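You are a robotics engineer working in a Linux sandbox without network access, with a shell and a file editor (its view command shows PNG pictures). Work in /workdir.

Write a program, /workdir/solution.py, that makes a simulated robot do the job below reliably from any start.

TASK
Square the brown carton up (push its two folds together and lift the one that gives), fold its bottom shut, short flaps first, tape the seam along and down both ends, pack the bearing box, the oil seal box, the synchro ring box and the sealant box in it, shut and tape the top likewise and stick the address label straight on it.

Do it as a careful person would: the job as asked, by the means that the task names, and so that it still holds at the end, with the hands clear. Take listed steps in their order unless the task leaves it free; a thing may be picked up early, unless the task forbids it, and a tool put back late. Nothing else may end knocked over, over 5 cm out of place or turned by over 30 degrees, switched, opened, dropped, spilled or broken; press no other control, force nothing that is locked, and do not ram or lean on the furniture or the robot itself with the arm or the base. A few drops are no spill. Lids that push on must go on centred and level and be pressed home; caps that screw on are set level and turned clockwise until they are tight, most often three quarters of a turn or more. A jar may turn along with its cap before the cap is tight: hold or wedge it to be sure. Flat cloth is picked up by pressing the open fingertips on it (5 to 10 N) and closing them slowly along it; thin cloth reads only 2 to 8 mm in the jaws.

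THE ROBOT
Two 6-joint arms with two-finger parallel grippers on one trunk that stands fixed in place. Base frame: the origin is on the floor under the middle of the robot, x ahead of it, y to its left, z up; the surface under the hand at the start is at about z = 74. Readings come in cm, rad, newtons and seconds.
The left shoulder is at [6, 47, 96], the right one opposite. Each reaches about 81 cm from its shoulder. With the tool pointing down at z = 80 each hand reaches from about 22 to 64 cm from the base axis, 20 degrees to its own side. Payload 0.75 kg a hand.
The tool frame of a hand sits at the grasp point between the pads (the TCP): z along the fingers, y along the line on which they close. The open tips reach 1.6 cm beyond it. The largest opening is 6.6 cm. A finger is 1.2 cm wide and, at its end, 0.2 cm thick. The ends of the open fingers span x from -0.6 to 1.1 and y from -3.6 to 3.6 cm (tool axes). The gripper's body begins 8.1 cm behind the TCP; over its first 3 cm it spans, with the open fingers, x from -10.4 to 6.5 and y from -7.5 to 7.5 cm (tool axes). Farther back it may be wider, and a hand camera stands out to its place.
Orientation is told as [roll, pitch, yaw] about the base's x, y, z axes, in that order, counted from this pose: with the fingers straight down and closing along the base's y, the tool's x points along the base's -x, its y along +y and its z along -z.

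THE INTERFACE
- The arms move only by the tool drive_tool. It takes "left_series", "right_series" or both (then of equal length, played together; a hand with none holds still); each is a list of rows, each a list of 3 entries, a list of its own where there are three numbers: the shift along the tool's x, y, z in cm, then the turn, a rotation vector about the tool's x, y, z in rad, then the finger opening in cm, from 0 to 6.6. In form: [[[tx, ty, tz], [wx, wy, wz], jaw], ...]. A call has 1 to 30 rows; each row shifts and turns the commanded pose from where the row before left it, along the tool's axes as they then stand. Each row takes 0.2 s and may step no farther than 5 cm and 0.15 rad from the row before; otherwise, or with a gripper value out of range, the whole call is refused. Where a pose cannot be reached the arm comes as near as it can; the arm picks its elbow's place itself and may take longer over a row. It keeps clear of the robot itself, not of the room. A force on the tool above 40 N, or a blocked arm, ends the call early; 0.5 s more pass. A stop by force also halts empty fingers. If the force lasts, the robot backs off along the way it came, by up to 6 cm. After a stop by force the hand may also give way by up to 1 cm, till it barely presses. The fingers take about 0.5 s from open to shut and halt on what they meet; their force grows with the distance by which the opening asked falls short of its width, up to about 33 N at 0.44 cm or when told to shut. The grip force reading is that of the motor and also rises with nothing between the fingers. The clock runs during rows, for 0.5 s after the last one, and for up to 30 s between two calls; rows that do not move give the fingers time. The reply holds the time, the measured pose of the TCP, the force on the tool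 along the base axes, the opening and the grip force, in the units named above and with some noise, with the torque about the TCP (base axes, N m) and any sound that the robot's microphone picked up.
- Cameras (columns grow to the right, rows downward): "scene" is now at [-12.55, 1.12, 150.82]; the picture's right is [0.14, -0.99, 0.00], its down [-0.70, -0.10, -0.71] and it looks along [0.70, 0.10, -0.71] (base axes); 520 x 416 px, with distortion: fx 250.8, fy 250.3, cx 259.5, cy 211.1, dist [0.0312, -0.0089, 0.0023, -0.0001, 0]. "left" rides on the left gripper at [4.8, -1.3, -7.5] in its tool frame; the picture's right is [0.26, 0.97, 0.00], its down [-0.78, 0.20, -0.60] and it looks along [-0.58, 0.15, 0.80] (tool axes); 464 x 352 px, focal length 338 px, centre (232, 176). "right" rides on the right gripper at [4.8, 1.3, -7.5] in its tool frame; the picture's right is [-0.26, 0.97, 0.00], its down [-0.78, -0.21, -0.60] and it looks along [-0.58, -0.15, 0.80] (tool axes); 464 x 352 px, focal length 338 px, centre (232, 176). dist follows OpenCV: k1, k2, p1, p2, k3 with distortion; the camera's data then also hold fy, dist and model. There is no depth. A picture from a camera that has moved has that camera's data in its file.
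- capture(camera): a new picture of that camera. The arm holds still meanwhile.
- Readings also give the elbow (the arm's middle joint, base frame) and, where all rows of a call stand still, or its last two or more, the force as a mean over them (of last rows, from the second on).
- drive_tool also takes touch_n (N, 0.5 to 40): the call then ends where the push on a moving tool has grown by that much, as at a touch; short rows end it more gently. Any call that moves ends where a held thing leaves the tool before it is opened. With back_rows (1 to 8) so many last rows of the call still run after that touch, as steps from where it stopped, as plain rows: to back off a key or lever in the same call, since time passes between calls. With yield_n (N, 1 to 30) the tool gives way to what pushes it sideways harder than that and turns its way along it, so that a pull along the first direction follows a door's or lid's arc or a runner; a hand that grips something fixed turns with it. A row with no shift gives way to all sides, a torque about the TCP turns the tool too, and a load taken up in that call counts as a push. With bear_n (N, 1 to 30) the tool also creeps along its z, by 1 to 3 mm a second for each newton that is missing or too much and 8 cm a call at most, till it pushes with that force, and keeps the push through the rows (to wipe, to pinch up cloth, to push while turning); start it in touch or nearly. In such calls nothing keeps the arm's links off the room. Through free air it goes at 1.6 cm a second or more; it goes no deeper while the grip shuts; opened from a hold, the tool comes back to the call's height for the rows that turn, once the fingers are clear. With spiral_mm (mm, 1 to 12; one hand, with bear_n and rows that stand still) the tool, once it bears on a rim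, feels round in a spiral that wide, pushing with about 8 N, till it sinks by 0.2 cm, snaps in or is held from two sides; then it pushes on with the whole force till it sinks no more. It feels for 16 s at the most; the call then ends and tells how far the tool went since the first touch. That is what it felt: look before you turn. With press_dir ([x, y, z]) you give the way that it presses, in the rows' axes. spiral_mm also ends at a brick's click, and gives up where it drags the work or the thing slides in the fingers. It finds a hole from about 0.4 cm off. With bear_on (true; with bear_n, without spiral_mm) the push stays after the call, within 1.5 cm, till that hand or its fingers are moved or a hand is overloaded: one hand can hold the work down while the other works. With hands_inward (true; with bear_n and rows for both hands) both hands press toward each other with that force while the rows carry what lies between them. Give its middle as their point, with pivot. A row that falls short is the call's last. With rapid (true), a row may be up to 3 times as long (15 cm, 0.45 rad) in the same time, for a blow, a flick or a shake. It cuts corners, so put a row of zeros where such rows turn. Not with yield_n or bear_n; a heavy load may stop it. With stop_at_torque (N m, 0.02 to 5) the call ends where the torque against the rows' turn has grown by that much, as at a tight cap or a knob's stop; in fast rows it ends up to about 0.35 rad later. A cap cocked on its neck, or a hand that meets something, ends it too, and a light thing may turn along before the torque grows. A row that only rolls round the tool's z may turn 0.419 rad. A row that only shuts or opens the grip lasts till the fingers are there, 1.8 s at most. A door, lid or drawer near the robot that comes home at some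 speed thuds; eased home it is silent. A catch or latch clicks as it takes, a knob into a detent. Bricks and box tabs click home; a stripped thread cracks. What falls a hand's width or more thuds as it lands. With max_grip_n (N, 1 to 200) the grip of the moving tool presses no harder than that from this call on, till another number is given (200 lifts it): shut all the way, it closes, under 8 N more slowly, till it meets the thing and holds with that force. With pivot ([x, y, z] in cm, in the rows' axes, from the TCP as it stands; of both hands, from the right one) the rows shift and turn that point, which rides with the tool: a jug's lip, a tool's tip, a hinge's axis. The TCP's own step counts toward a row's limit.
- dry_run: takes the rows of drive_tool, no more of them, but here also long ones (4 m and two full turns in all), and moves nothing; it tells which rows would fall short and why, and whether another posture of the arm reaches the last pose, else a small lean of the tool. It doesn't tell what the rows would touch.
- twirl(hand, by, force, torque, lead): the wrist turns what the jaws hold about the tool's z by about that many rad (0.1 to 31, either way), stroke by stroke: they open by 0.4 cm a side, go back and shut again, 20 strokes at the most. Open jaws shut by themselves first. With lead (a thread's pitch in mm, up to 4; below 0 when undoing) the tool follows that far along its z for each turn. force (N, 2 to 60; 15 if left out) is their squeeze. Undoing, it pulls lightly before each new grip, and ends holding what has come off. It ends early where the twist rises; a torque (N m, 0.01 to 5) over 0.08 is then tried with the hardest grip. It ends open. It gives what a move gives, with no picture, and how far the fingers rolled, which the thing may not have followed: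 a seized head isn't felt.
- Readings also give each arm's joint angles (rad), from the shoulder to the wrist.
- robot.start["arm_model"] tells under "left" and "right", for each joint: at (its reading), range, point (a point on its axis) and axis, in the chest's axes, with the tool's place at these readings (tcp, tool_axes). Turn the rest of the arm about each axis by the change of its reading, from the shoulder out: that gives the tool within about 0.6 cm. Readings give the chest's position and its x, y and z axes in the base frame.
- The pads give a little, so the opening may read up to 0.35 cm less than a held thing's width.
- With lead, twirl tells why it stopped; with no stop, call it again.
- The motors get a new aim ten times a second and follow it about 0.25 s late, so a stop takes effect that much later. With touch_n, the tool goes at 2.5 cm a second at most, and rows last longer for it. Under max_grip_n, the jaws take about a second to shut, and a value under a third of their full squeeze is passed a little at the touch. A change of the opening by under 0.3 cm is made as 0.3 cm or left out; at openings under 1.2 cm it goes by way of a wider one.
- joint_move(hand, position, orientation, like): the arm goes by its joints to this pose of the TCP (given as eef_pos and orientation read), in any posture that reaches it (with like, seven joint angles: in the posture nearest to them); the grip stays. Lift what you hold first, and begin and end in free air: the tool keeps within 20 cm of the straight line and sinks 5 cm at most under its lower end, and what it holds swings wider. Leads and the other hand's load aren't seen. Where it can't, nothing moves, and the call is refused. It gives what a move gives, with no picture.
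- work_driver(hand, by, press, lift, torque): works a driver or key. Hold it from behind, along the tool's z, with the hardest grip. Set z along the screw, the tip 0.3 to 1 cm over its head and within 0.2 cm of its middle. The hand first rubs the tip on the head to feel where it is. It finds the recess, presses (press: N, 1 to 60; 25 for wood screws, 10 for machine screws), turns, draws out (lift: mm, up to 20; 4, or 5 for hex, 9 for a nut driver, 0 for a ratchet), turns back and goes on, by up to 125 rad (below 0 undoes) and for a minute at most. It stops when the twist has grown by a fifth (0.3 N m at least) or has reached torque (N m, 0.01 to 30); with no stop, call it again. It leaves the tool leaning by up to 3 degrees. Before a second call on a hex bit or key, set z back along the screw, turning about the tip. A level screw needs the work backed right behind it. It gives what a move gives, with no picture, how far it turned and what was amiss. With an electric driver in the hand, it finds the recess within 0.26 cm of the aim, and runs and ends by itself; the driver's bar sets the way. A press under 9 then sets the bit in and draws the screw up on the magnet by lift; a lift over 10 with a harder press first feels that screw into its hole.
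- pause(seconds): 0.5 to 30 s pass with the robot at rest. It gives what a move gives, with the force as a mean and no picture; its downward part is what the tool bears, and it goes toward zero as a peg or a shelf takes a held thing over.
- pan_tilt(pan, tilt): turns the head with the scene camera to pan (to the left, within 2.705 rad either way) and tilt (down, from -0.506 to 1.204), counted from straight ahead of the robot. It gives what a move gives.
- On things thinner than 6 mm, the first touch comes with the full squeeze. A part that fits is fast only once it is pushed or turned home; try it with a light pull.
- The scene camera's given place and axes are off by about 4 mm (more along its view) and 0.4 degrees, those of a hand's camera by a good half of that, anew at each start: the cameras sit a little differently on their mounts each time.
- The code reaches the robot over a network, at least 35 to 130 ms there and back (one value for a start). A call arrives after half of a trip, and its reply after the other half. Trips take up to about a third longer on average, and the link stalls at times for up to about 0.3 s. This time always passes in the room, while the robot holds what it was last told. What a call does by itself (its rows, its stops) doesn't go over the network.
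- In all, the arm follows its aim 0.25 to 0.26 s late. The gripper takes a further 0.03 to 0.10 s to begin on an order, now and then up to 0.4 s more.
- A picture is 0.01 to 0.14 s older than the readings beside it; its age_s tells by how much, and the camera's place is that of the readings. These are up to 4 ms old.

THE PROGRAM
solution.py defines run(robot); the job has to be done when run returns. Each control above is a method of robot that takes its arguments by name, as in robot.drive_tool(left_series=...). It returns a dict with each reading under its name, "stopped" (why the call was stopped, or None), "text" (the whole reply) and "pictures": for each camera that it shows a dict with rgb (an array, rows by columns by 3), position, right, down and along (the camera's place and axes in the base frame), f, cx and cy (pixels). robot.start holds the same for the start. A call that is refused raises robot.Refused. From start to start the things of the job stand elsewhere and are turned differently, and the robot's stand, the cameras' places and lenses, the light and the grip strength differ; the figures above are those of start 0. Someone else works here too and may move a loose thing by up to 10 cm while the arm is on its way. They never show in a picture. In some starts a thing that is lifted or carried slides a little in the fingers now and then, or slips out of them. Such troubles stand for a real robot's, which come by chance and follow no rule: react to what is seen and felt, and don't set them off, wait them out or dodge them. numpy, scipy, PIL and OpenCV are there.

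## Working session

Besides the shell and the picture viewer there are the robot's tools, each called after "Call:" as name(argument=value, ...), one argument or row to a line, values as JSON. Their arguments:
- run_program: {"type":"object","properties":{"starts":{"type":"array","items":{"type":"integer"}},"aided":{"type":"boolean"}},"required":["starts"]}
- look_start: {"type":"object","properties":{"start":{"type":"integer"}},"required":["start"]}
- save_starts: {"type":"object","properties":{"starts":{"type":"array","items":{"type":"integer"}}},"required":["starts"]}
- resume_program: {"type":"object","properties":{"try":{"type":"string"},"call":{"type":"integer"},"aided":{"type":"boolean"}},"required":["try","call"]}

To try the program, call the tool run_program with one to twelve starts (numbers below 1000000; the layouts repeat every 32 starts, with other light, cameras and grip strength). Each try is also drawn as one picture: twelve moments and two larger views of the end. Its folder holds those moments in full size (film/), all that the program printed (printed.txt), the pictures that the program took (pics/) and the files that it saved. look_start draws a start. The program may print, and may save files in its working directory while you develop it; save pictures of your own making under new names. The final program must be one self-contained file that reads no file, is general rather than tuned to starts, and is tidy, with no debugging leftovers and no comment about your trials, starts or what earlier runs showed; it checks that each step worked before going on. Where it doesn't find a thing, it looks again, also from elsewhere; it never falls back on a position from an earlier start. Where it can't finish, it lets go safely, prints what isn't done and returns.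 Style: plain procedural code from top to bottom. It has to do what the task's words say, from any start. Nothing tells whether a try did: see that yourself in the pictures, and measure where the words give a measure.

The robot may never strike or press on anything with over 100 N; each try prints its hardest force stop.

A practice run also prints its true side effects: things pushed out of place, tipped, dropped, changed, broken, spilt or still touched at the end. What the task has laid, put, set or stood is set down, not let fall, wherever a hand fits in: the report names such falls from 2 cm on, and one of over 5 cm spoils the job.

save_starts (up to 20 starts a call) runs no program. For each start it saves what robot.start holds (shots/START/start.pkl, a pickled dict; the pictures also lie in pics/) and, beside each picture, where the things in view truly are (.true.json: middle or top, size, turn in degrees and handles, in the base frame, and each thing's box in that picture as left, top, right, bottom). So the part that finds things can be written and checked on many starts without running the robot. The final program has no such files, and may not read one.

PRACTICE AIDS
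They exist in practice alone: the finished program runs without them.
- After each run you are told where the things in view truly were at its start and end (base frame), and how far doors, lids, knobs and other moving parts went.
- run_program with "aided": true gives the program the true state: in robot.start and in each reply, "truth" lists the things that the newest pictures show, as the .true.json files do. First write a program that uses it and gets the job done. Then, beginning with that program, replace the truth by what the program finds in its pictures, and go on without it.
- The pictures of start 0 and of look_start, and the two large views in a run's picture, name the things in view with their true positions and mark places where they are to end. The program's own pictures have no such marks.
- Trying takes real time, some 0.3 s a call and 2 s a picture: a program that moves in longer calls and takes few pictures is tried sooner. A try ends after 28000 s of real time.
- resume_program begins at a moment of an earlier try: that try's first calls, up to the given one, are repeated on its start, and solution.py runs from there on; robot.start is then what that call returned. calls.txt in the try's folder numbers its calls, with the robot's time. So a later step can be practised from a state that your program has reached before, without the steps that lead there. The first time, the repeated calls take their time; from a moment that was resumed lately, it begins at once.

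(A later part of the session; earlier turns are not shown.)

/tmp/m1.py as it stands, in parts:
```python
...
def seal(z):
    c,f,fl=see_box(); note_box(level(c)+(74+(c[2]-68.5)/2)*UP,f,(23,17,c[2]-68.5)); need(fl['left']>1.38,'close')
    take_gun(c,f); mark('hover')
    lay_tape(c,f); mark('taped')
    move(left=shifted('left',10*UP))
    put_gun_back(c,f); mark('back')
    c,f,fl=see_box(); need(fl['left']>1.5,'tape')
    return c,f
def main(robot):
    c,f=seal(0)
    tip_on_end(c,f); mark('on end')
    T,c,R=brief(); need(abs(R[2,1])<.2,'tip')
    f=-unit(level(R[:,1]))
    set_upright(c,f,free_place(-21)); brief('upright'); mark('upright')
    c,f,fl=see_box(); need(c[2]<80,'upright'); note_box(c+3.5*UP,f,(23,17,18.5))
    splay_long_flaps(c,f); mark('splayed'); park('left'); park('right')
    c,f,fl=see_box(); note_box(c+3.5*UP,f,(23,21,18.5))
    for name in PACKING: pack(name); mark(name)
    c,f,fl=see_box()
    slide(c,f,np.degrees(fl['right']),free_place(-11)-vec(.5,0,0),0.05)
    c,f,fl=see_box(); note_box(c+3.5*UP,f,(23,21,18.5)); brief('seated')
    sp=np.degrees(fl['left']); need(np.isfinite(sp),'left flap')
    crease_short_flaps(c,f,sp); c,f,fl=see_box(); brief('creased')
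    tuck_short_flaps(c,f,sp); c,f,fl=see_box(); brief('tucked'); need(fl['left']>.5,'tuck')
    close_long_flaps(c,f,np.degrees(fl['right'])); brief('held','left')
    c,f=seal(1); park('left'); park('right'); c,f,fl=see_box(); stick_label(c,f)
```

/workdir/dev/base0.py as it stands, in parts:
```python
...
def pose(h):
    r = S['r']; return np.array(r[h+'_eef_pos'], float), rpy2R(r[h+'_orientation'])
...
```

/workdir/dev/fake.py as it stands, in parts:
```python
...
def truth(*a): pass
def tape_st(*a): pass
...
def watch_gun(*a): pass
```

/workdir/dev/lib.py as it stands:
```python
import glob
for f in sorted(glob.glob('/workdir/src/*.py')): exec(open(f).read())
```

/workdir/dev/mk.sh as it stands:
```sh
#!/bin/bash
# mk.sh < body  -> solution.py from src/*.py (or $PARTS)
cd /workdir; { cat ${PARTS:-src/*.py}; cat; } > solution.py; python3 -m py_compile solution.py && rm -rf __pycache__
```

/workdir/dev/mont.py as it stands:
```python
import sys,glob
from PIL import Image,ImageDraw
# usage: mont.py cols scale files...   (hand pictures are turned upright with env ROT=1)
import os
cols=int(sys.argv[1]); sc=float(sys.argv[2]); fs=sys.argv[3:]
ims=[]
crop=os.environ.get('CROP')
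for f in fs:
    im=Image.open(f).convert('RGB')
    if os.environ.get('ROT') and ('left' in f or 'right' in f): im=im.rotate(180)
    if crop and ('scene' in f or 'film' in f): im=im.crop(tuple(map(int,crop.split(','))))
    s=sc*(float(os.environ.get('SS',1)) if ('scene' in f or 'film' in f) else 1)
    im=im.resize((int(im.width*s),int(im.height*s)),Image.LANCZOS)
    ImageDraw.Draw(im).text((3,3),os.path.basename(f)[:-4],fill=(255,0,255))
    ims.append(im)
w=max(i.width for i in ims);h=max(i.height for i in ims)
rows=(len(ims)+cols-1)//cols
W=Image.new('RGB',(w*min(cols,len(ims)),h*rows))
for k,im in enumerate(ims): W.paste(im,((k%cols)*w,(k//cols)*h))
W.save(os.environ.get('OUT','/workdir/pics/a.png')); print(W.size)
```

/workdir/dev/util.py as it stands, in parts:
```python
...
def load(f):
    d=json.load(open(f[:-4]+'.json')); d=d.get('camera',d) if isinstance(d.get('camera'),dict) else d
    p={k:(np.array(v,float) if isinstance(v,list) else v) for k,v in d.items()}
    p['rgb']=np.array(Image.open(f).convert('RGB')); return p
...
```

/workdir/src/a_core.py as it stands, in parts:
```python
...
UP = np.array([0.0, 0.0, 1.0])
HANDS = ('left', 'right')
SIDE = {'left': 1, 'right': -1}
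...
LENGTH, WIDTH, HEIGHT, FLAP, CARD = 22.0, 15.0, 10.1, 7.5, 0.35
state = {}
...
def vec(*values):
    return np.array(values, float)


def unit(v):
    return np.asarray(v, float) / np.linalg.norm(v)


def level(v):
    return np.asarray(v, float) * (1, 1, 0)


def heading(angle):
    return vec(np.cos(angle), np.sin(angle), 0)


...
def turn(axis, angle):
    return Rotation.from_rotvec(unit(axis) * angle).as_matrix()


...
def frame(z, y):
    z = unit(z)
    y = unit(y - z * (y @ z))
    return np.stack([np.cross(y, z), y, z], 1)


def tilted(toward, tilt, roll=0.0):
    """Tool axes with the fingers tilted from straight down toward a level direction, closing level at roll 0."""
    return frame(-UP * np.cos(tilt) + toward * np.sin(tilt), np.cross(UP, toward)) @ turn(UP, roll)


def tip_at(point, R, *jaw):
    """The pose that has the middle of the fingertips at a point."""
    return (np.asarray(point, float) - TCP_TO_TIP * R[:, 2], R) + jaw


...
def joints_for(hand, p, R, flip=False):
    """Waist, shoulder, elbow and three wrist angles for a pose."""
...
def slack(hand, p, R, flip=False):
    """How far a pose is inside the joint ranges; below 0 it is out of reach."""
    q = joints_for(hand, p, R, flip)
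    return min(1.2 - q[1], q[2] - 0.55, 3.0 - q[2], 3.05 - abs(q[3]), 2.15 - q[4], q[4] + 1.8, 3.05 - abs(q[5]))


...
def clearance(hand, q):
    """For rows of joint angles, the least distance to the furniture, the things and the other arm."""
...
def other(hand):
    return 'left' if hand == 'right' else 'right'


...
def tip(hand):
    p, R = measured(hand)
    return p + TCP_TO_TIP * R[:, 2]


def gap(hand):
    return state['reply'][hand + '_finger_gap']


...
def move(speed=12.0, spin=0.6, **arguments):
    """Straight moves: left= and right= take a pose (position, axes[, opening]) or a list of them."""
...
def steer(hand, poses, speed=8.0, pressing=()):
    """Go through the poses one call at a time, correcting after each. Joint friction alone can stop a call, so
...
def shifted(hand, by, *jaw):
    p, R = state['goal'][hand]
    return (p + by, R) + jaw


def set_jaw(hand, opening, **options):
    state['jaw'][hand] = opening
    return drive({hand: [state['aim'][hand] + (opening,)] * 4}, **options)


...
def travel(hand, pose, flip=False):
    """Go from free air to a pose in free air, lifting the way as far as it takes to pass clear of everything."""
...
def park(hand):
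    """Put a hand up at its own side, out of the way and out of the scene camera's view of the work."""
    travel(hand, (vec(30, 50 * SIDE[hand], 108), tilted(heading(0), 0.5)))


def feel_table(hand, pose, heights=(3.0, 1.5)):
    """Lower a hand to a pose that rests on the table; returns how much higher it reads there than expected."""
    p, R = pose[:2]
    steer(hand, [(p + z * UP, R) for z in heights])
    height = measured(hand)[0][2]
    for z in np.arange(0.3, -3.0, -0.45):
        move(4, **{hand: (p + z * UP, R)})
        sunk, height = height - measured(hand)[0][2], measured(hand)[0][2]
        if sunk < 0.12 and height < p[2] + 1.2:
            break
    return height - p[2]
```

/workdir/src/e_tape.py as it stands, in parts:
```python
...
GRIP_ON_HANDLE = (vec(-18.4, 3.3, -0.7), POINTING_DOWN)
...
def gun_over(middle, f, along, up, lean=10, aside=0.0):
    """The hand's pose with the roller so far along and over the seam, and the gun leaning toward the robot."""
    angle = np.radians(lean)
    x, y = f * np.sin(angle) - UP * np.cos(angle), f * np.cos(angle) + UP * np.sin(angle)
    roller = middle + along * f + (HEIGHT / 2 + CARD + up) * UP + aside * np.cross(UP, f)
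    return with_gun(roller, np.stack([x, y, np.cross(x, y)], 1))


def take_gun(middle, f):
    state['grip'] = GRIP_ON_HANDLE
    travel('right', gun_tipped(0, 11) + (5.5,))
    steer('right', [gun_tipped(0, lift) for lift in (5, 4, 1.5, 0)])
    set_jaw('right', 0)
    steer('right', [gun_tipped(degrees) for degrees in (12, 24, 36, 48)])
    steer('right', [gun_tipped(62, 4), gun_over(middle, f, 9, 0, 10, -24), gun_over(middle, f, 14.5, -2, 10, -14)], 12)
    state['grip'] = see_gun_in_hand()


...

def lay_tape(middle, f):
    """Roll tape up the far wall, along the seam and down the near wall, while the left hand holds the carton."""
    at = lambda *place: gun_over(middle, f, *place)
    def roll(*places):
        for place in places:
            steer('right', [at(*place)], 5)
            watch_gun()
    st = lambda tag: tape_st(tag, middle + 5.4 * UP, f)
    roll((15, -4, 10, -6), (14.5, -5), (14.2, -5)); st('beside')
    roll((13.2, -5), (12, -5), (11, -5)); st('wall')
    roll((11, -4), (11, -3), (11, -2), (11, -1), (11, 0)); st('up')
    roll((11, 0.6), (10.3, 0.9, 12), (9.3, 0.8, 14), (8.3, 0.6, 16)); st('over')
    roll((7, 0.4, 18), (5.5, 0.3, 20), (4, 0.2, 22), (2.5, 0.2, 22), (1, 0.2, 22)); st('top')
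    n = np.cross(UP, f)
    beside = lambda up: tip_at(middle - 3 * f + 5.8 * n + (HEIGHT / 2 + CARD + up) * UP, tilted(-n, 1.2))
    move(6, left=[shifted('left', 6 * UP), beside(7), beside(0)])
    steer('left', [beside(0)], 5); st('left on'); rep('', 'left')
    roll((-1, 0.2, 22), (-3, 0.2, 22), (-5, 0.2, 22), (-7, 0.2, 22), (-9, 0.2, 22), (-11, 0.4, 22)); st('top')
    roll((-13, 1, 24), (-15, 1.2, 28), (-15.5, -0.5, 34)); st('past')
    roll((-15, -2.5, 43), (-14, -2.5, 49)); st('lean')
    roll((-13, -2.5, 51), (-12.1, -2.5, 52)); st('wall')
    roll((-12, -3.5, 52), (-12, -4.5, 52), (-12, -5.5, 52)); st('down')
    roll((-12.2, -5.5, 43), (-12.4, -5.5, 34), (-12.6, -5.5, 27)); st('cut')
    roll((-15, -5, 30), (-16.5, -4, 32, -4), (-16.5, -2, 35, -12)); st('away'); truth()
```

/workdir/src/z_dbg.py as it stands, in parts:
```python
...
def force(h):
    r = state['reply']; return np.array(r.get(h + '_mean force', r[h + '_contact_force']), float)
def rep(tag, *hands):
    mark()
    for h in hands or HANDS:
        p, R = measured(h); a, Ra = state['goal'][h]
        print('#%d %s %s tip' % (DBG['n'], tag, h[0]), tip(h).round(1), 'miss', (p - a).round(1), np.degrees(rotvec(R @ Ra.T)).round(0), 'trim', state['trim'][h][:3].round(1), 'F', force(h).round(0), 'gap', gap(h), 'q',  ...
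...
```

View /workdir/pics/a.png

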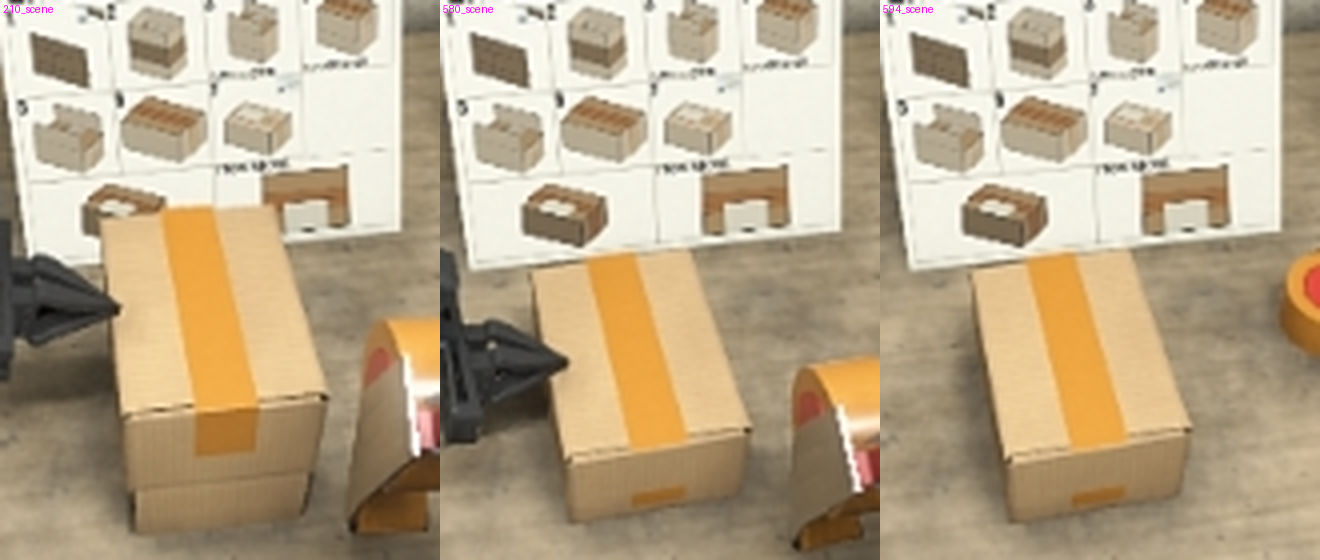

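```bash
cd /workdir && ls runs/077_start15/pics/*.png | tail -4; ls runs/079_start15/pics/*.png | sed -n '5,9p'; CROP=235,150,335,260 SS=4 python3 dev/mont.py 3 1 $(ls runs/077_start15/pics/*scene.png | tail -1) $(ls runs/079_start15/pics/*scene.png | sed -n '6p') runs/080_start15/pics/286_scene.png
```

```text
runs/077_start15/pics/225_scene.png
runs/077_start15/pics/226_scene.png
runs/077_start15/pics/262_scene.png
runs/077_start15/pics/282_scene.png
runs/079_start15/pics/210_scene.png
runs/079_start15/pics/214_scene.png
runs/079_start15/pics/226_scene.png
runs/079_start15/pics/267_scene.png
runs/079_start15/pics/287_scene.png
(1200, 440)
```

View /workdir/pics/a.png

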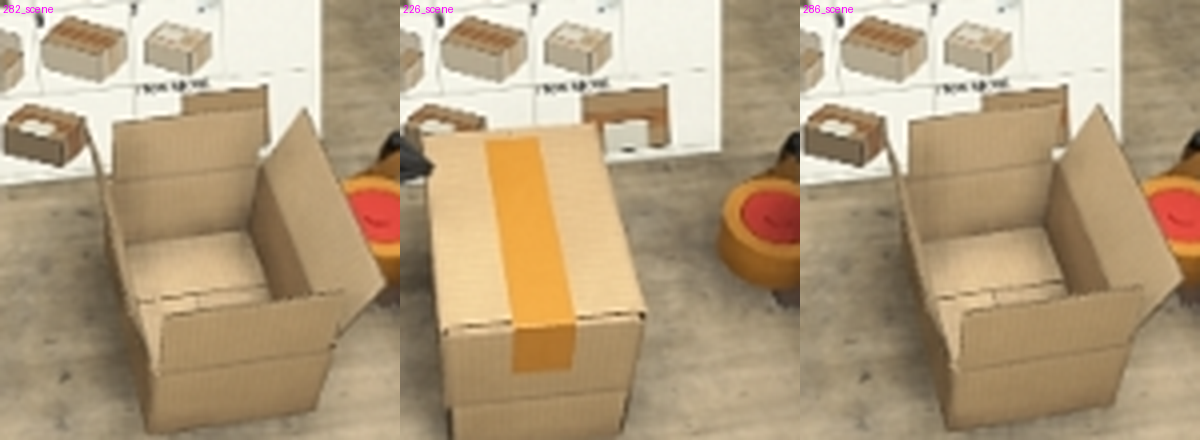

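```bash
cd /workdir
cat > /tmp/r3.py <<'EOF'
exec(open('/workdir/dev/fake.py').read())
import json
labs=[]
for s in range(32):
    for t in json.load(open('/workdir/shots/%d/pics/000_scene.true.json'%s)):
        if t['name']=='address label': labs.append((s,vec(*t['centre']),t['yaw']))
print([(s,int(c[0]),int(c[1]),int(y)) for s,c,y in labs])
for hand in HANDS:
  for tilt in (1.0,1.25):
   for skew in (0.2,0.5,0.8):
    for roll in (np.pi/2,-np.pi/2):
     for flip in (False,True):
        out=[]
        ax=lambda f,pitch: turn(np.cross(UP,f),pitch)@turn(UP,-skew*SIDE[hand])@tilted(f,tilt,roll)
        for s,c,yaw in labs:
            f=heading(np.radians(yaw+90)); e=c-5.7*f
            P=[tip_at(e+i*f+u*UP,ax(f,0)) for i,u in ((-5,0),(1.5,0),(-3,.5),(-9,3),(-10,8))]
            out.append(min(min(slack(hand,*p,flip),abs(joints_for(hand,*p,flip)[4])-.15) for p in P))
        f=heading(0); pl=max(min(slack(hand,*tip_at(vec(x,-11,z),ax(f,tilt-1.0)),fl) for x,z in ((38,85),(41,95),(33,87))) for fl in (0,1))
        print(hand,tilt,skew,round(roll),flip,'ok',sum(o>0.03 for o in out),'place %.2f'%pl) if sum(o>0.03 for o in out)>3 and pl>0 else 0
EOF
python3 /tmp/r3.py
```

```text
Traceback (most recent call last):
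  File "/tmp/r3.py", line 6, in <module>
    if t['name']=='address label': labs.append((s,vec(*t['centre']),t['yaw']))
       ~^^^^^^^^
TypeError: string indices must be integers, not 'str'
```

```bash
cd /workdir && head -8 dev/layouts.py; sed -i "s|    for t in json.load(open('/workdir/shots/%d/pics/000_scene.true.json'%s)):|    for t in json.load(open('/workdir/shots/%d/pics/000_scene.true.json'%s))['things']:|" /tmp/r3.py; python3 /tmp/r3.py
```

```text
import json,glob,numpy as np
def things(s):
    T={}
    for f in glob.glob('/workdir/shots/%d/pics/*.true.json'%s):
        for t in json.load(open(f))['things']: T[t['name'].replace('brown carton ','')]=t
    return T
def rect(c,yaw,sx,sy):
    a=np.radians(yaw); u=np.array([np.cos(a),np.sin(a)]); v=np.array([-u[1],u[0]])
[(0, 64, 17, -101), (1, 58, 22, -86), (2, 66, 13, -111), (3, 64, 16, -85), (4, 64, 8, -92), (5, 64, 7, -85), (6, 62, -11, -92), (7, 58, 9, -94), (8, 69, 18, -91), (9, 63, -7, -90), (10, 63, 12, -91), (11, 61, 16, -76), (12, 61, 11, -91), (13, 58, 12, -73), (14, 60, 17, -90), (15, 63, 18, -90), (16, 65, 9, -87), (17, 65, 9, -97), (18, 63, 5, -109), (19, 59, 7, -87), (20, 61, 11, -83), (21, 62, 10, -95), (22, 62, 11, -88), (23, 64, -10, -86), (24, 59, 8, -62), (25, 62, 12, -97), (26, 60, -6, -83), (27, 62, 12, -96), (28, 65, -12, -84), (29, 65, 9, -84), (30, 69, 17, -80), (31, 60, 16, -89)]
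left 1.0 0.2 2 False ok 25 place 0.22
left 1.0 0.2 2 True ok 26 place 0.22
left 1.0 0.2 -2 False ok 25 place 0.22
left 1.0 0.2 -2 True ok 26 place 0.22
left 1.0 0.5 2 False ok 20 place 0.38
left 1.0 0.5 2 True ok 24 place 0.38
left 1.0 0.5 -2 False ok 19 place 0.38
left 1.0 0.5 -2 True ok 25 place 0.38
left 1.0 0.8 2 False ok 21 place 0.46
left 1.0 0.8 2 True ok 23 place 0.46
left 1.0 0.8 -2 False ok 20 place 0.46
left 1.0 0.8 -2 True ok 24 place 0.46
left 1.25 0.2 2 False ok 26 place 0.23
left 1.25 0.2 2 True ok 27 place 0.23
left 1.25 0.2 -2 False ok 26 place 0.23
left 1.25 0.2 -2 True ok 27 place 0.23
left 1.25 0.5 2 False ok 21 place 0.40
left 1.25 0.5 2 True ok 29 place 0.40
left 1.25 0.5 -2 False ok 21 place 0.40
left 1.25 0.5 -2 True ok 29 place 0.40
left 1.25 0.8 2 False ok 20 place 0.47
left 1.25 0.8 2 True ok 29 place 0.47
left 1.25 0.8 -2 False ok 20 place 0.47
left 1.25 0.8 -2 True ok 29 place 0.47
right 1.0 0.2 2 False ok 5 place 0.78
right 1.0 0.2 2 True ok 5 place 0.78
right 1.0 0.2 -2 False ok 5 place 0.78
right 1.0 0.2 -2 True ok 5 place 0.78
right 1.0 0.5 2 True ok 5 place 0.68
right 1.0 0.5 -2 False ok 4 place 0.68
right 1.0 0.5 -2 True ok 4 place 0.68
right 1.0 0.8 2 False ok 5 place 0.59
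right 1.0 0.8 2 True ok 6 place 0.59
right 1.0 0.8 -2 False ok 6 place 0.59
right 1.0 0.8 -2 True ok 5 place 0.59
right 1.25 0.2 2 False ok 6 place 0.78
right 1.25 0.2 2 True ok 6 place 0.78
right 1.25 0.2 -2 False ok 6 place 0.78
right 1.25 0.2 -2 True ok 6 place 0.78
right 1.25 0.5 2 False ok 5 place 0.64
right 1.25 0.5 2 True ok 8 place 0.64
right 1.25 0.5 -2 False ok 5 place 0.64
right 1.25 0.5 -2 True ok 8 place 0.64
right 1.25 0.8 2 False ok 6 place 0.55
right 1.25 0.8 2 True ok 10 place 0.55
right 1.25 0.8 -2 False ok 6 place 0.55
right 1.25 0.8 -2 True ok 10 place 0.55
```

```bash
cd /workdir && cat > /tmp/l.py <<'EOF'
import pickle,sys,numpy as np
np.set_printoptions(precision=1,suppress=True,linewidth=200)
D=pickle.load(open(sys.argv[1]+'/log.pkl','rb'))
for n,name,aim,k,o in D['calls']:
    if n in eval(sys.argv[2]) and 'left_eef_pos' in o:
        print(n,name,*[(h[0],(aim[h][0]-np.array(o[h+'_eef_pos'])).round(1).tolist(),o[h+'_contact_force'],o[h+'_finger_gap'],o[h+'_grasp_force']) for h in ('left','right')])
EOF
python3 /tmp/l.py runs/080_start15 "list(range(127,141))+[147,150,159,160,161]+list(range(489,500))+[520,521,522,523,524]"
```

```text
127 drive_tool ('l', [0.3, 0.3, -0.8], [0.0, -1.3, 8.1], 0.0, 25.7) ('r', [0.2, 0.2, 2.0], [-12.6, -4.0, -3.9], 2.16, 32.6)
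128 drive_tool ('l', [0.3, 0.3, -0.8], [0.8, -0.3, 8.3], 0.0, 25.9) ('r', [-0.1, 0.2, 2.2], [-1.7, -1.3, -3.2], 2.16, 32.8)
129 drive_tool ('l', [0.3, 0.3, -0.8], [0.8, 0.6, 7.6], 0.0, 26.3) ('r', [-0.4, 0.0, 3.4], [16.2, 3.7, -7.4], 2.16, 32.8)
130 drive_tool ('l', [0.3, 0.3, -0.7], [0.1, 0.1, 7.6], 0.0, 25.5) ('r', [-0.5, 0.2, 3.2], [14.7, 3.9, -6.1], 2.16, 32.7)
131 drive_tool ('l', [0.3, 0.3, -0.7], [-0.5, -0.1, 7.5], 0.0, 25.8) ('r', [-1.0, 0.7, 3.1], [16.9, 4.2, -7.1], 2.16, 33.5)
132 drive_tool ('l', [0.2, 0.2, -0.7], [-0.8, -0.6, 8.2], 0.0, 25.5) ('r', [-1.0, 0.7, 3.4], [7.9, 2.5, -10.0], 2.16, 32.9)
133 drive_tool ('l', [0.2, 0.2, -0.7], [-0.2, -0.3, 8.6], 0.0, 26.0) ('r', [-0.9, 0.8, 3.6], [4.4, 0.7, -10.4], 2.16, 33.2)
134 drive_tool ('l', [0.2, 0.2, -0.7], [0.6, -0.5, 7.5], 0.0, 25.9) ('r', [-0.9, 0.7, 3.5], [4.2, -0.3, -10.1], 2.16, 33.0)
135 drive_tool ('l', [0.2, 0.2, -0.6], [-0.9, -0.3, 8.5], 0.0, 25.8) ('r', [-1.0, 0.6, 3.7], [3.8, -0.7, -10.3], 2.16, 33.5)
136 drive_tool ('l', [0.2, 0.2, -0.6], [0.9, -0.2, 8.0], 0.0, 26.0) ('r', [-0.9, 0.5, 3.6], [4.2, 1.1, -9.6], 2.16, 32.2)
137 drive_tool ('l', [0.2, 0.2, -0.6], [-0.4, -0.7, 8.9], 0.0, 26.0) ('r', [-0.7, 0.1, 3.7], [2.9, 0.0, -9.1], 2.16, 32.7)
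138 drive_tool ('l', [0.2, 0.2, -0.6], [0.0, -0.1, 9.7], 0.0, 25.7) ('r', [-0.6, -0.2, 3.1], [14.6, 4.2, -3.9], 2.16, 33.2)
139 drive_tool ('l', [0.1, 0.2, -0.6], [0.1, 0.2, 8.6], 0.0, 25.7) ('r', [-0.7, -0.0, 2.7], [13.9, 4.7, -4.3], 2.16, 32.5)
140 drive_tool ('l', [0.1, 0.2, -0.6], [-0.4, -0.2, 8.4], 0.0, 25.6) ('r', [-0.4, -0.0, 2.0], [11.4, 4.1, -0.9], 2.16, 32.8)
147 drive_tool ('l', [-0.1, 0.1, -1.0], [-2.1, 3.0, 11.3], 0.0, 25.6) ('r', [-0.5, 0.2, -0.4], [6.7, 1.6, 7.6], 2.16, 32.8)
150 drive_tool ('l', [-0.1, 0.1, -1.0], [-1.4, 2.2, 11.2], 0.0, 25.7) ('r', [-0.6, 0.2, -0.8], [7.2, 3.0, 10.0], 2.3, 32.8)
159 drive_tool ('l', [-0.1, 0.1, -1.0], [-1.8, 1.3, 10.7], 0.0, 25.7) ('r', [1.1, -0.2, 0.7], [-2.8, 0.4, 2.3], 2.23, 32.5)
160 drive_tool ('l', [-0.1, 0.1, -1.0], [-1.7, 1.5, 10.4], 0.0, 25.9) ('r', [0.9, -0.1, 0.9], [-2.3, 0.2, 1.1], 2.38, 32.9)
161 drive_tool ('l', [-0.1, 0.1, -1.0], [-1.3, 1.5, 10.4], 0.0, 25.5) ('r', [0.9, -0.1, 0.6], [-2.4, 0.9, 2.3], 2.38, 32.3)
489 drive_tool ('l', [-0.8, -0.0, -1.1], [-1.1, 2.1, 10.9], 0.0, 25.8) ('r', [-0.1, 0.2, 2.5], [8.0, 1.6, -5.4], 2.16, 33.2)
490 drive_tool ('l', [-0.8, -0.0, -1.1], [-0.8, 1.9, 10.2], 0.0, 26.0) ('r', [-0.1, 0.2, 3.6], [16.5, 4.8, -9.5], 2.16, 32.8)
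491 drive_tool ('l', [-0.8, -0.0, -1.1], [-1.7, 1.9, 10.8], 0.0, 25.9) ('r', [-0.3, 0.4, 3.4], [15.9, 5.2, -8.9], 2.16, 33.2)
492 drive_tool ('l', [-0.8, -0.0, -1.1], [-1.8, 3.1, 11.5], 0.0, 26.2) ('r', [-0.8, 0.8, 3.3], [17.3, 5.0, -7.6], 2.16, 33.2)
493 drive_tool ('l', [-0.8, -0.0, -1.1], [-1.9, 1.9, 11.4], 0.0, 26.3) ('r', [-1.0, 1.0, 3.0], [15.3, 4.9, -9.4], 2.16, 32.9)
494 drive_tool ('l', [-0.8, -0.0, -1.1], [-1.3, 2.2, 10.1], 0.0, 26.0) ('r', [-1.1, 1.2, 3.7], [6.3, -0.6, -12.2], 2.2, 32.7)
495 drive_tool ('l', [-0.8, -0.0, -1.1], [-0.4, 1.4, 10.7], 0.0, 25.5) ('r', [-1.3, 1.3, 3.6], [6.2, 0.3, -11.2], 2.2, 33.0)
496 drive_tool ('l', [-0.8, -0.0, -1.1], [-0.7, 2.8, 12.0], 0.0, 25.9) ('r', [-1.4, 1.3, 3.7], [7.6, 1.3, -10.5], 2.23, 32.4)
497 drive_tool ('l', [-0.8, -0.0, -1.1], [-1.2, 2.1, 10.7], 0.0, 26.1) ('r', [-1.0, 0.8, 3.0], [1.2, -0.4, -9.7], 2.23, 33.2)
498 drive_tool ('l', [-0.8, -0.0, -1.1], [-1.3, 0.9, 11.4], 0.0, 25.9) ('r', [-0.7, 0.5, 3.2], [3.3, -0.2, -7.1], 2.23, 33.3)
499 drive_tool ('l', [-0.8, -0.0, -1.1], [-0.8, 2.3, 9.9], 0.0, 25.9) ('r', [-0.8, 0.5, 2.8], [15.5, 5.2, -4.3], 2.23, 33.1)
520 drive_tool ('l', [-0.9, 0.1, -1.6], [-1.4, 0.7, 13.2], 0.0, 25.4) ('r', [0.4, 0.1, 0.7], [-1.6, -1.9, 0.5], 2.16, 32.7)
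521 drive_tool ('l', [-0.9, 0.1, -1.6], [-0.5, 1.1, 13.4], 0.0, 25.5) ('r', [0.9, 0.3, 1.2], [-7.3, -4.5, 2.2], 2.23, 32.9)
522 drive_tool ('l', [-0.9, 0.1, -1.6], [-0.6, 0.6, 13.1], 0.0, 25.4) ('r', [0.9, 0.4, 1.2], [-5.0, -6.8, 2.6], 2.34, 32.8)
523 drive_tool ('l', [-0.9, 0.1, -1.6], [-0.4, 0.2, 13.3], 0.0, 26.3) ('r', [1.0, 0.4, 1.1], [-5.0, -5.9, 3.0], 2.34, 32.7)
524 drive_tool ('l', [-0.9, 0.1, -1.6], [-0.4, 0.3, 13.3], 0.0, 26.0) ('r', [1.2, 0.2, 1.1], [-6.9, -4.8, 2.7], 2.34, 32.9)
```

```bash
cd /workdir && python3 - <<'EOF'
s=open('/workdir/src/e_tape.py').read()
s=s[:s.index("def lay_tape")]+'''def lay_tape(middle, f):
    """Roll tape up the far wall, along the seam and down the near wall, while the left hand holds the carton."""
    st = lambda tag: tape_st(tag, middle + 5.4 * UP, f)
    loose = gap('right')

    def roll(*places, pressing=()):
        for place in places:
            steer('right', [gun_over(middle, f, *place)], 5, pressing)
            watch_gun()

    def roll_on_wall(end, heights, lean, wanted):
        # Pressing the roller on a wall twists the handle, which prises the fingers apart: the gap is the gauge.
        along = 12.4
        for _ in range(9):
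            roll((end * along, heights[0], lean), pressing=[f])
            if gap('right') - loose > wanted - 0.04:
                break
            along -= 0.6
        st('wall %.1f' % along)
        for up in heights[1:]:
            along -= np.clip(5 * (wanted - (gap('right') - loose)), -0.4, 0.5)
            roll((end * along, up, lean), pressing=[f]); st('on %.1f' % along)
        return end * along

    roll((15, -4, 10, -6), (14.5, -5), (13.5, -5)); st('beside')
    along = roll_on_wall(1, (-5, -4, -3, -2, -1, -0.2), 10, 0.13)
    roll((along + 0.6, 0.7, 11), pressing=[f]); st('edge')
    state['trim']['right'][2] -= 1.5
    roll((9.5, 0.5, 14), (8.3, 0.3, 16)); st('over')
    roll((7, 0.2, 18), (5.5, 0.2, 20), (3.5, 0.2, 22), (1, 0.2, 22)); st('top')
    n = np.cross(UP, f)
    beside = lambda up: tip_at(middle - 3 * f + 5.8 * n + (HEIGHT / 2 + CARD + up) * UP, tilted(-n, 1.2))
    move(6, left=[shifted('left', 7 * UP), beside(7), beside(1)])
    state['trim']['left'][2] = 0
    move(4, left=beside(-1.8)); rep('', 'left')
    roll((-1.5, 0.2, 22), (-4, 0.2, 22), (-6.5, 0.2, 22), (-9, 0.2, 22), (-11, 0.3, 22), (-12.5, 0.4, 22)); st('top')
    roll((-14.5, 1, 26), (-15.5, -0.5, 34)); st('past')
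    roll((-15, -2, 43), (-13.5, -2, 50)); st('lean')
    along = roll_on_wall(-1, (-2, -3, -4), 52, 0.2)
    roll((along - 0.2, -4.3, 43), (along - 0.4, -4.5, 34), (along - 0.6, -4.5, 27), pressing=[f]); st('cut')
    roll((-15, -4.5, 30), (-16.5, -4, 32, -4), (-16.5, -2, 35, -12)); st('away'); truth()
'''
s=s.replace("    state['grip'] = GRIP_ON_HANDLE\n    travel(","    state['grip'] = GRIP_ON_HANDLE\n    move(4, left=shifted('left', -1.4 * UP))\n    travel(")
open('/workdir/src/e_tape.py','w').write(s)

s=open('/workdir/src/a_core.py').read()
s=s.replace('''def feel_table(''','''def viewing(hand, eye, target):
    """The most comfortable pose that has a hand's camera at one point, looking at another."""
    place, along = vec(4.8, -1.3 * SIDE[hand], -7.5), vec(-0.58, 0.15 * SIDE[hand], 0.8)
    mount = frame(along, vec(0, 1, 0))
    axes = [frame(target - eye, vec(0.6, 0.8, 0)) @ turn(UP, spin) @ mount.T for spin in np.arange(0, 6.2, 0.3)]
    return max(((eye - R @ place, R) for R in axes),
               key=lambda pose: min(slack(hand, *pose), 0.05 * clearance(hand, joints_for(hand, *pose))[0]))


def feel_table(''')
open('/workdir/src/a_core.py','w').write(s)
EOF
cat > src/g_label.py <<'EOF'


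# ---------------------------------------------------------------- the label

LABEL_LENGTH, LABEL_WIDTH, LABEL_PINCH = 11.4, 7.6, 1.2


def label_axes(f, pitch, skew, roll):
    """Tool axes that hold the label by its near end, askew for reach, with the label pitched down along f."""
    return turn(np.cross(UP, f), pitch) @ turn(UP, skew) @ tilted(f, 1.25, roll)


def comfort(hand, poses, flip):
    """The least slack over poses, counting a straight wrist as a limit."""
    return min(min(slack(hand, *pose[:2], flip), abs(joints_for(hand, *pose[:2], flip)[4]) - 0.15) for pose in poses)


def stick_label(middle, f):
    edge, along = state['label']
    top = middle + (HEIGHT / 2 + CARD) * UP
    free = LABEL_LENGTH - LABEL_PINCH
    near = top + (LABEL_PINCH - LABEL_LENGTH / 2) * f
    fetch = lambda *grip: [tip_at(edge + inward * along + up * UP, label_axes(along, 0, *grip))
                           for inward, up in ((-5, 0), (-1, 0), (LABEL_PINCH, 0), (-3, 0.5), (-9, 3), (-10, 9))]
    lay = lambda *grip: [tip_at(near + free * (1 - np.cos(a)) * f + (0.4 + free * np.sin(a)) * UP, label_axes(f, 0.25, *grip))
                         for a in (0.95, 0.75, 0.6, 0.45, 0.3, 0.15, 0.0)]
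    ways = [(min(comfort(h, fetch(-SIDE[h] * skew, roll), a), comfort(h, lay(-SIDE[h] * skew, roll), b), 0.25) - 0.1 * skew
             + 0.03 * (roll * SIDE[h] < 0) + 0.02 * (a == b), h, (-SIDE[h] * skew, roll), a, b)
            for h in HANDS for skew in (0.2, 0.5, 0.8) for roll in (np.pi / 2, -np.pi / 2) for a in (False, True) for b in (False, True)]
    score, hand, grip, fetch_flip, lay_flip = max(ways); print('label', max(ways))
    helper = other(hand)
    lab = lambda tag: print(tag, tip(hand).round(1), force(hand).round(), force(helper).round(), [v for k, v in truth().get('address label', {}).items() if k in ('centre', 'yaw', 'tilt')])
    poses = fetch(*grip)
    travel(hand, poses[0] + (3.0,), fetch_flip)
    steer(hand, poses[:3])
    set_jaw(hand, 0); lab('pinched')
    move(5, **{hand: poses[3:]}); lab('off')
    poses = lay(*grip)
    travel(hand, (poses[0][0] + 4 * UP, poses[0][1]), lay_flip)
    steer(hand, poses[:2]); lab('over')
    steer(hand, poses[2:], 4); lab('down')
    n = np.cross(UP, f)
    R = tilted(unit(n - f), 0.6) if helper == 'right' else tilted(unit(-n - 0.2 * f), 1.1)
    press = lambda s, up: tip_at(top + s * f + up * UP, R, 0.0)
    travel(helper, press(0, 7))
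    steer(helper, [press(0, 4), press(0, 2)])
    move(4, **{helper: press(0, -1.8)}); lab('held')
    set_jaw(hand, 1.5)
    back = unit(level(poses[0][1][:, 2]))
    for d in (1.5, 3, 4.5, 6):
        move(3, **{hand: (poses[-1][0] - d * back + 0.1 * d * UP, poses[0][1])}); lab('out %.1f' % d)
    truth(hand)
    move(**{hand: shifted(hand, 6 * UP - 3 * back)}); lab('up'); park(hand)
    move(**{helper: press(0, 7)})
    R = tilted(f, 0.0)
    travel('right', tip_at(top + 6 * UP, R, 5.5))
    for s in (4.8, 1.6, -1.6, -4.8):
        steer('right', [tip_at(top + s * f + 2.5 * UP, R)])
        move(6, right=[tip_at(top + s * f + z * UP, R) for z in (-1.5, 3)])
    park('right'); lab('done')
EOF
python3 - <<'EOF'
s=open('/tmp/m1.py').read()
s=s[:s.index('def main')]+'''def main(robot):
    c,f=seal(0)
    travel('right',viewing('right',c+22*f-17*np.cross(UP,f)+10*UP,c+11.3*f+2*UP)); truth('right'); park('right'); park('left')
    stick_label(c,f)
'''
open('/tmp/m2.py','w').write(s)
EOF
dev/mk.sh < /tmp/m2.py
```

```text
(no output)
```

Call:
resume_program(
  try="075_start15",
  call=107,
  aided=true,
)

```text
start 15: the program ran to its end; ended at 328 s after 133 calls; force stops 0; side effects: none; picture: runs/081_start15/film.png
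truly, at the start (base frame, cm): brown carton middle [42.5, -2.5, 74.2], turned -90.0 degrees; bearing box middle [33.5, 17.7, 76.0], turned -86.0 degrees; brown carton inside top [38.0, -2.5, 81.8], turned -90.0 degrees; oil seal box middle [33.8, 27.3, 75.9], turned -95.0 degrees; synchro ring box middle [47.5, 17.7, 76.4], turned -93.0 degrees; sealant box middle [47.0, 27.3, 76.3], turned 2.0 degrees; address label middle [63.4, 18.0, 81.5], turned -90.0 degrees; order board middle [42.0, 22.5, 74.4], turned -90.0 degrees; brown carton left bottom flap middle [34.0, 1.0, 74.8], turned to 0.0 degrees (shut 90.0, open 0.0); brown carton front bottom flap middle [33.6, -2.5, 74.2], turned to 0.0 degrees (shut 90.0, open 0.0); brown carton back bottom flap middle [33.6, -17.5, 75.1], turned to 0.0 degrees (shut 90.0, open 0.0); brown carton left wall middle [42.5, 1.0, 74.8], turned to 2.0 degrees (shut 90.0, open 0.0); brown carton back wall middle [42.5, -17.5, 75.1], turned to 178.0 degrees (shut 90.0, open 0.0); brown carton left top flap middle [51.0, 1.0, 74.8], turned to 0.0 degrees (shut 90.0, open 0.0); label feeder middle [66.0, 18.0, 77.7], turned -90.0 degrees; brown carton front top flap middle [51.4, -2.5, 74.2], turned to 0.0 degrees (shut 90.0, open 0.0)
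truly, at the end (base frame, cm): brown carton middle [40.8, -4.2, 86.6], turned 177.0 degrees; bearing box middle [33.5, 17.7, 76.0], turned -86.0 degrees; brown carton inside top [40.4, -11.9, 91.1], turned 177.0 degrees; oil seal box middle [33.8, 27.3, 75.9], turned -95.0 degrees; synchro ring box middle [47.5, 17.8, 76.4], turned -93.0 degrees; sealant box middle [43.8, 30.6, 76.3], turned 3.0 degrees; address label middle [40.1, -12.3, 92.0], turned -97.0 degrees; red tape gun middle [46.2, -40.1, 76.9], turned 0.0 degrees; brown carton back wall middle [39.9, -19.5, 86.6], turned to 90.4 degrees (shut 90.0, open 0.0); brown carton back bottom flap middle [40.1, -15.7, 91.8], turned to 89.1 degrees (shut 90.0, open 0.0); brown carton right bottom flap middle [33.0, -11.5, 91.3], turned to 89.6 degrees (shut 90.0, open 0.0); needle bearing middle [54.0, 66.0, 76.2], turned -13.0 degrees; brown carton right wall middle [29.2, -11.3, 86.6], turned to 89.6 degrees (shut 90.0, open 0.0); order board middle [42.0, 22.6, 74.4], turned -90.0 degrees
truly, parts that move: brown carton left bottom flap turns from 90 (shut) to 0 (open) degrees: 0 at the start, 0 to 90 on the way, 89.6 at the end; brown carton front bottom flap turns from 90 (shut) to 0 (open) degrees: 0 at the start, 0 to 89.1 on the way, 89.1 at the end; brown carton back bottom flap turns from 90 (shut) to 0 (open) degrees: 0 at the start, 0 to 90.3 on the way, 89.1 at the end; brown carton left wall turns from 90 (shut) to 0 (open) degrees: 2 at the start, 2 to 89.6 on the way, 89.6 at the end; brown carton back wall turns from 90 (shut) to 0 (open) degrees: 178 at the start, 90.4 to 178 on the way, 90.4 at the end; brown carton left top flap turns from 90 (shut) to 0 (open) degrees: 0 at the start, 0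 to 0 on the way, -0 at the end; brown carton front top flap turns from 90 (shut) to 0 (open) degrees: 0 at the start, 0 to 0 on the way, 0 at the end; brown carton right bottom flap turns from 90 (shut) to 0 (open) degrees: 89.2 at the start, 89.2 to 90 on the way, 89.6 at the end
] [90, 88]
#143 edge nom [8.9 0.3 0.5] true [10.7  0.4  0.4] trim [-0.2  0.2  3.1] gap 2.27 tau 5 box [-0.9 -0.2] [90, 88]
#145 over nom [ 9.7 -0.4  0.5] true [10.6 -0.4  0.4] trim [-1.1  0.6  2.1] gap 2.2 tau 5 box [-0.9 -0.2] [90, 88]
#149 top nom [ 1.7 -0.   0.8] true [ 3.6 -0.   1.1] trim [-0.5  0.2  0. ] gap 2.23 tau 4 box [-0.9 -0.2] [90, 89]
#151  l tip [38.9 -5.9 91.5] miss [ 0.3 -0.1  1.2] [-3. -1.  1.] trim [0.2 0.2 0. ] F [-3.  3. 12.] gap 0.0 q [-0.8  0.7  1.5 -1.7  0.8  2.2]
#157 top nom [-12.8  -0.    0.2] true [-9.5 -0.   1.1] trim [-0.3  0.1 -0.5] gap 2.38 tau 2 box [-0.9 -0.1] [89, 90]
#159 past nom [-16.7  -0.5  -2.2] true [-16.6  -0.5  -2.7] trim [-0.  -0.1  1.1] gap 2.2 tau 2 box [-0.9 -0.1] [89, 90]
#161 lean nom [-14.3  -0.   -2.3] true [-13.6  -0.   -2.8] trim [0.2 0.  0.6] gap 2.2 tau 2 box [-0.9 -0.1] [89, 90]
#163 wall 11.8 nom [-12.9   0.   -2.4] true [-13.5   0.   -4.2] trim [ 0.2 -0.   0.7] gap 2.34 tau 2 box [-0.9 -0.1] [89, 90]
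#164 on 11.7 nom [-12.7   0.4  -2.9] true [-13.5   0.4  -5. ] trim [ 0.2 -0.1  0.6] gap 2.38 tau 2 box [-0.9 -0.1] [89, 90]
#165 on 11.8 nom [-12.6   0.2  -3.9] true [-13.2   0.2  -5.9] trim [ 0.2 -0.2  0.6] gap 2.38 tau 2 box [-0.9 -0.1] [89, 90]
#168 cut nom [-13.    0.1  -4.5] true [-15.3   0.1  -5.5] trim [ 0.2 -0.   1.7] gap 2.38 tau 3 box [-0.6 -0.2] [89, 90]
#171 away nom [-16.4 -12.1  -1.6] true [-17.9 -12.1  -2.9] trim [-0.1 -0.1  0.8] gap 2.3 tau 3 box [-0.6 -0.2] [89, 90]
MARK taped call 172
MARK back call 182
label (0.25, 'left', (-0.5, -1.5707963267948966), True, True)
pinched [58.8 17.1 82.1] [-11.   2.  20.] [ 3. -0.  1.] [[63.5, 18.0, 82.2], -90.0, 0]
off [48.2 19.9 87.7] [ 6. -3. -7.] [1. 0. 1.] [[52.1, 20.8, 85.1], -89.0, 36]
over [ 38.7 -11.8  97.7] [  4. -11.   0.] [ 1. -0.  1.] [[42.4, -12.6, 95.3], -98.0, 37]
down [ 35.9 -11.7  93.4] [0. 4. 4.] [ 2. -1.  0.] [[40.4, -12.5, 93.1], -97.0, 2]
held [ 35.9 -11.6  93.3] [-4. 10.  8.] [ 0. -6. 24.] [[40.4, -12.4, 93.1], -97.0, 1]
out 1.5 [ 35.5 -10.9  93. ] [  6. -11.   6.] [ 1.  0. 20.] [[40.2, -11.7, 92.5], -97.0, 1]
out 3.0 [ 34.5 -10.1  93. ] [  6. -10.   5.] [ 1. -0. 20.] [[40.1, -11.7, 92.3], -97.0, 1]
out 4.5 [33.2 -9.1 93. ] [  6. -10.   5.] [ 0.  0. 19.] [[40.1, -11.6, 92.3], -97.0, 1]
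out 6.0 [32.  -8.2 93.1] [ 6. -9.  4.] [ 0.  0. 19.] [[40.1, -11.6, 92.3], -97.0, 1]
up [28.4 -6.8 97.5] [  3. -10.  -3.] [ 0. -0. 21.] [[40.1, -11.6, 92.3], -97.0, 1]
done [ 30.7  50.  106.2] [0. 1. 0.] [4. 0. 4.] [[40.1, -12.3, 92.0], -97.0, 1]
```

```bash
cd /workdir; head -c -1900 runs/081_start15/printed.txt | cut -c1-160; ls runs/081_start15/pics | grep png | tr '\n' ' '
```

```text
grip [-18.21   2.73   0.01] tau 5.0
MARK hover call 126
#129 beside nom [13.7  0.2 -6.1] true [13.8  0.2 -6. ] trim [-0.2 -0.   2.6] gap 2.16 tau 5 box [-0.  -0.3] [90, 88]
#137 wall 8.2 nom [10.3 -0.1 -5. ] true [12.4 -0.1 -4.8] trim [-0.1  1.5  2.6] gap 2.27 tau 5 box [-0.  -0.3] [90, 88]
#138 on 8.1 nom [ 8.9  0.3 -4.8] true [11.4  0.3 -4.7] trim [-0.1  1.2  3.2] gap 2.3 tau 5 box [-0.9 -0.2] [90, 88]
#139 on 8.2 nom [ 9.   0.2 -3.1] true [11.4  0.2 -3. ] trim [-0.1  0.9  3.3] gap 2.3 tau 5 box [-0.9 -0.2] [90, 88]
#140 on 8.2 nom [ 9.   0.2 -2. ] true [11.5  0.2 -1.9] trim [-0.1  0.7  3.3] gap 2.3 tau 5 box [-0.9 -0.2] [90, 88]
#141 on 8.2 nom [ 9.   0.3 -1. ] true [11.5  0.3 -0.9] trim [-0.2  0.5  3.3] gap 2.3 tau 5 box [-0.9 -0.2] [90, 88]
#142 on 8.3 nom [8.5 0.4 0.2] true [10.7  0.4  0.3] trim [-0.2  0.4  3. ] gap 2.3 tau 5 box [-0.9 -0.2] [90, 88]
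#143 edge nom [8.9 0.3 0.5] true [10.7  0.4  0.4] trim [-0.2  0.2  3.1] gap 2.27 tau 5 box [-0.9 -0.2] [90, 88]
#145 over nom [ 9.7 -0.4  0.5] true [10.6 -0.4  0.4] trim [-1.1  0.6  2.1] gap 2.2 tau 5 box [-0.9 -0.2] [90, 88]
#149 top nom [ 1.7 -0.   0.8] true [ 3.6 -0.   1.1] trim [-0.5  0.2  0. ] gap 2.23 tau 4 box [-0.9 -0.2] [90, 89]
#151  l tip [38.9 -5.9 91.5] miss [ 0.3 -0.1  1.2] [-3. -1.  1.] trim [0.2 0.2 0. ] F [-3.  3. 12.] gap 0.0 q [-0.8  0.7  1.5 -1.7  0.8  2.2]
#157 top nom [-12.8  -0.    0.2] true [-9.5 -0.   1.1] trim [-0.3  0.1 -0.5] gap 2.38 tau 2 box [-0.9 -0.1]
141_scene.png 160_right.png 161_scene.png 212_scene.png 224_scene.png 227_right.png 237_scene.png 239_scene.png 243_scene.png 249_scene.png 255_scene.png 258_scene.png 260_scene.png 262_scene.png 264_scene.png 265_left.png 267_scene.png 283_scene.png 
```

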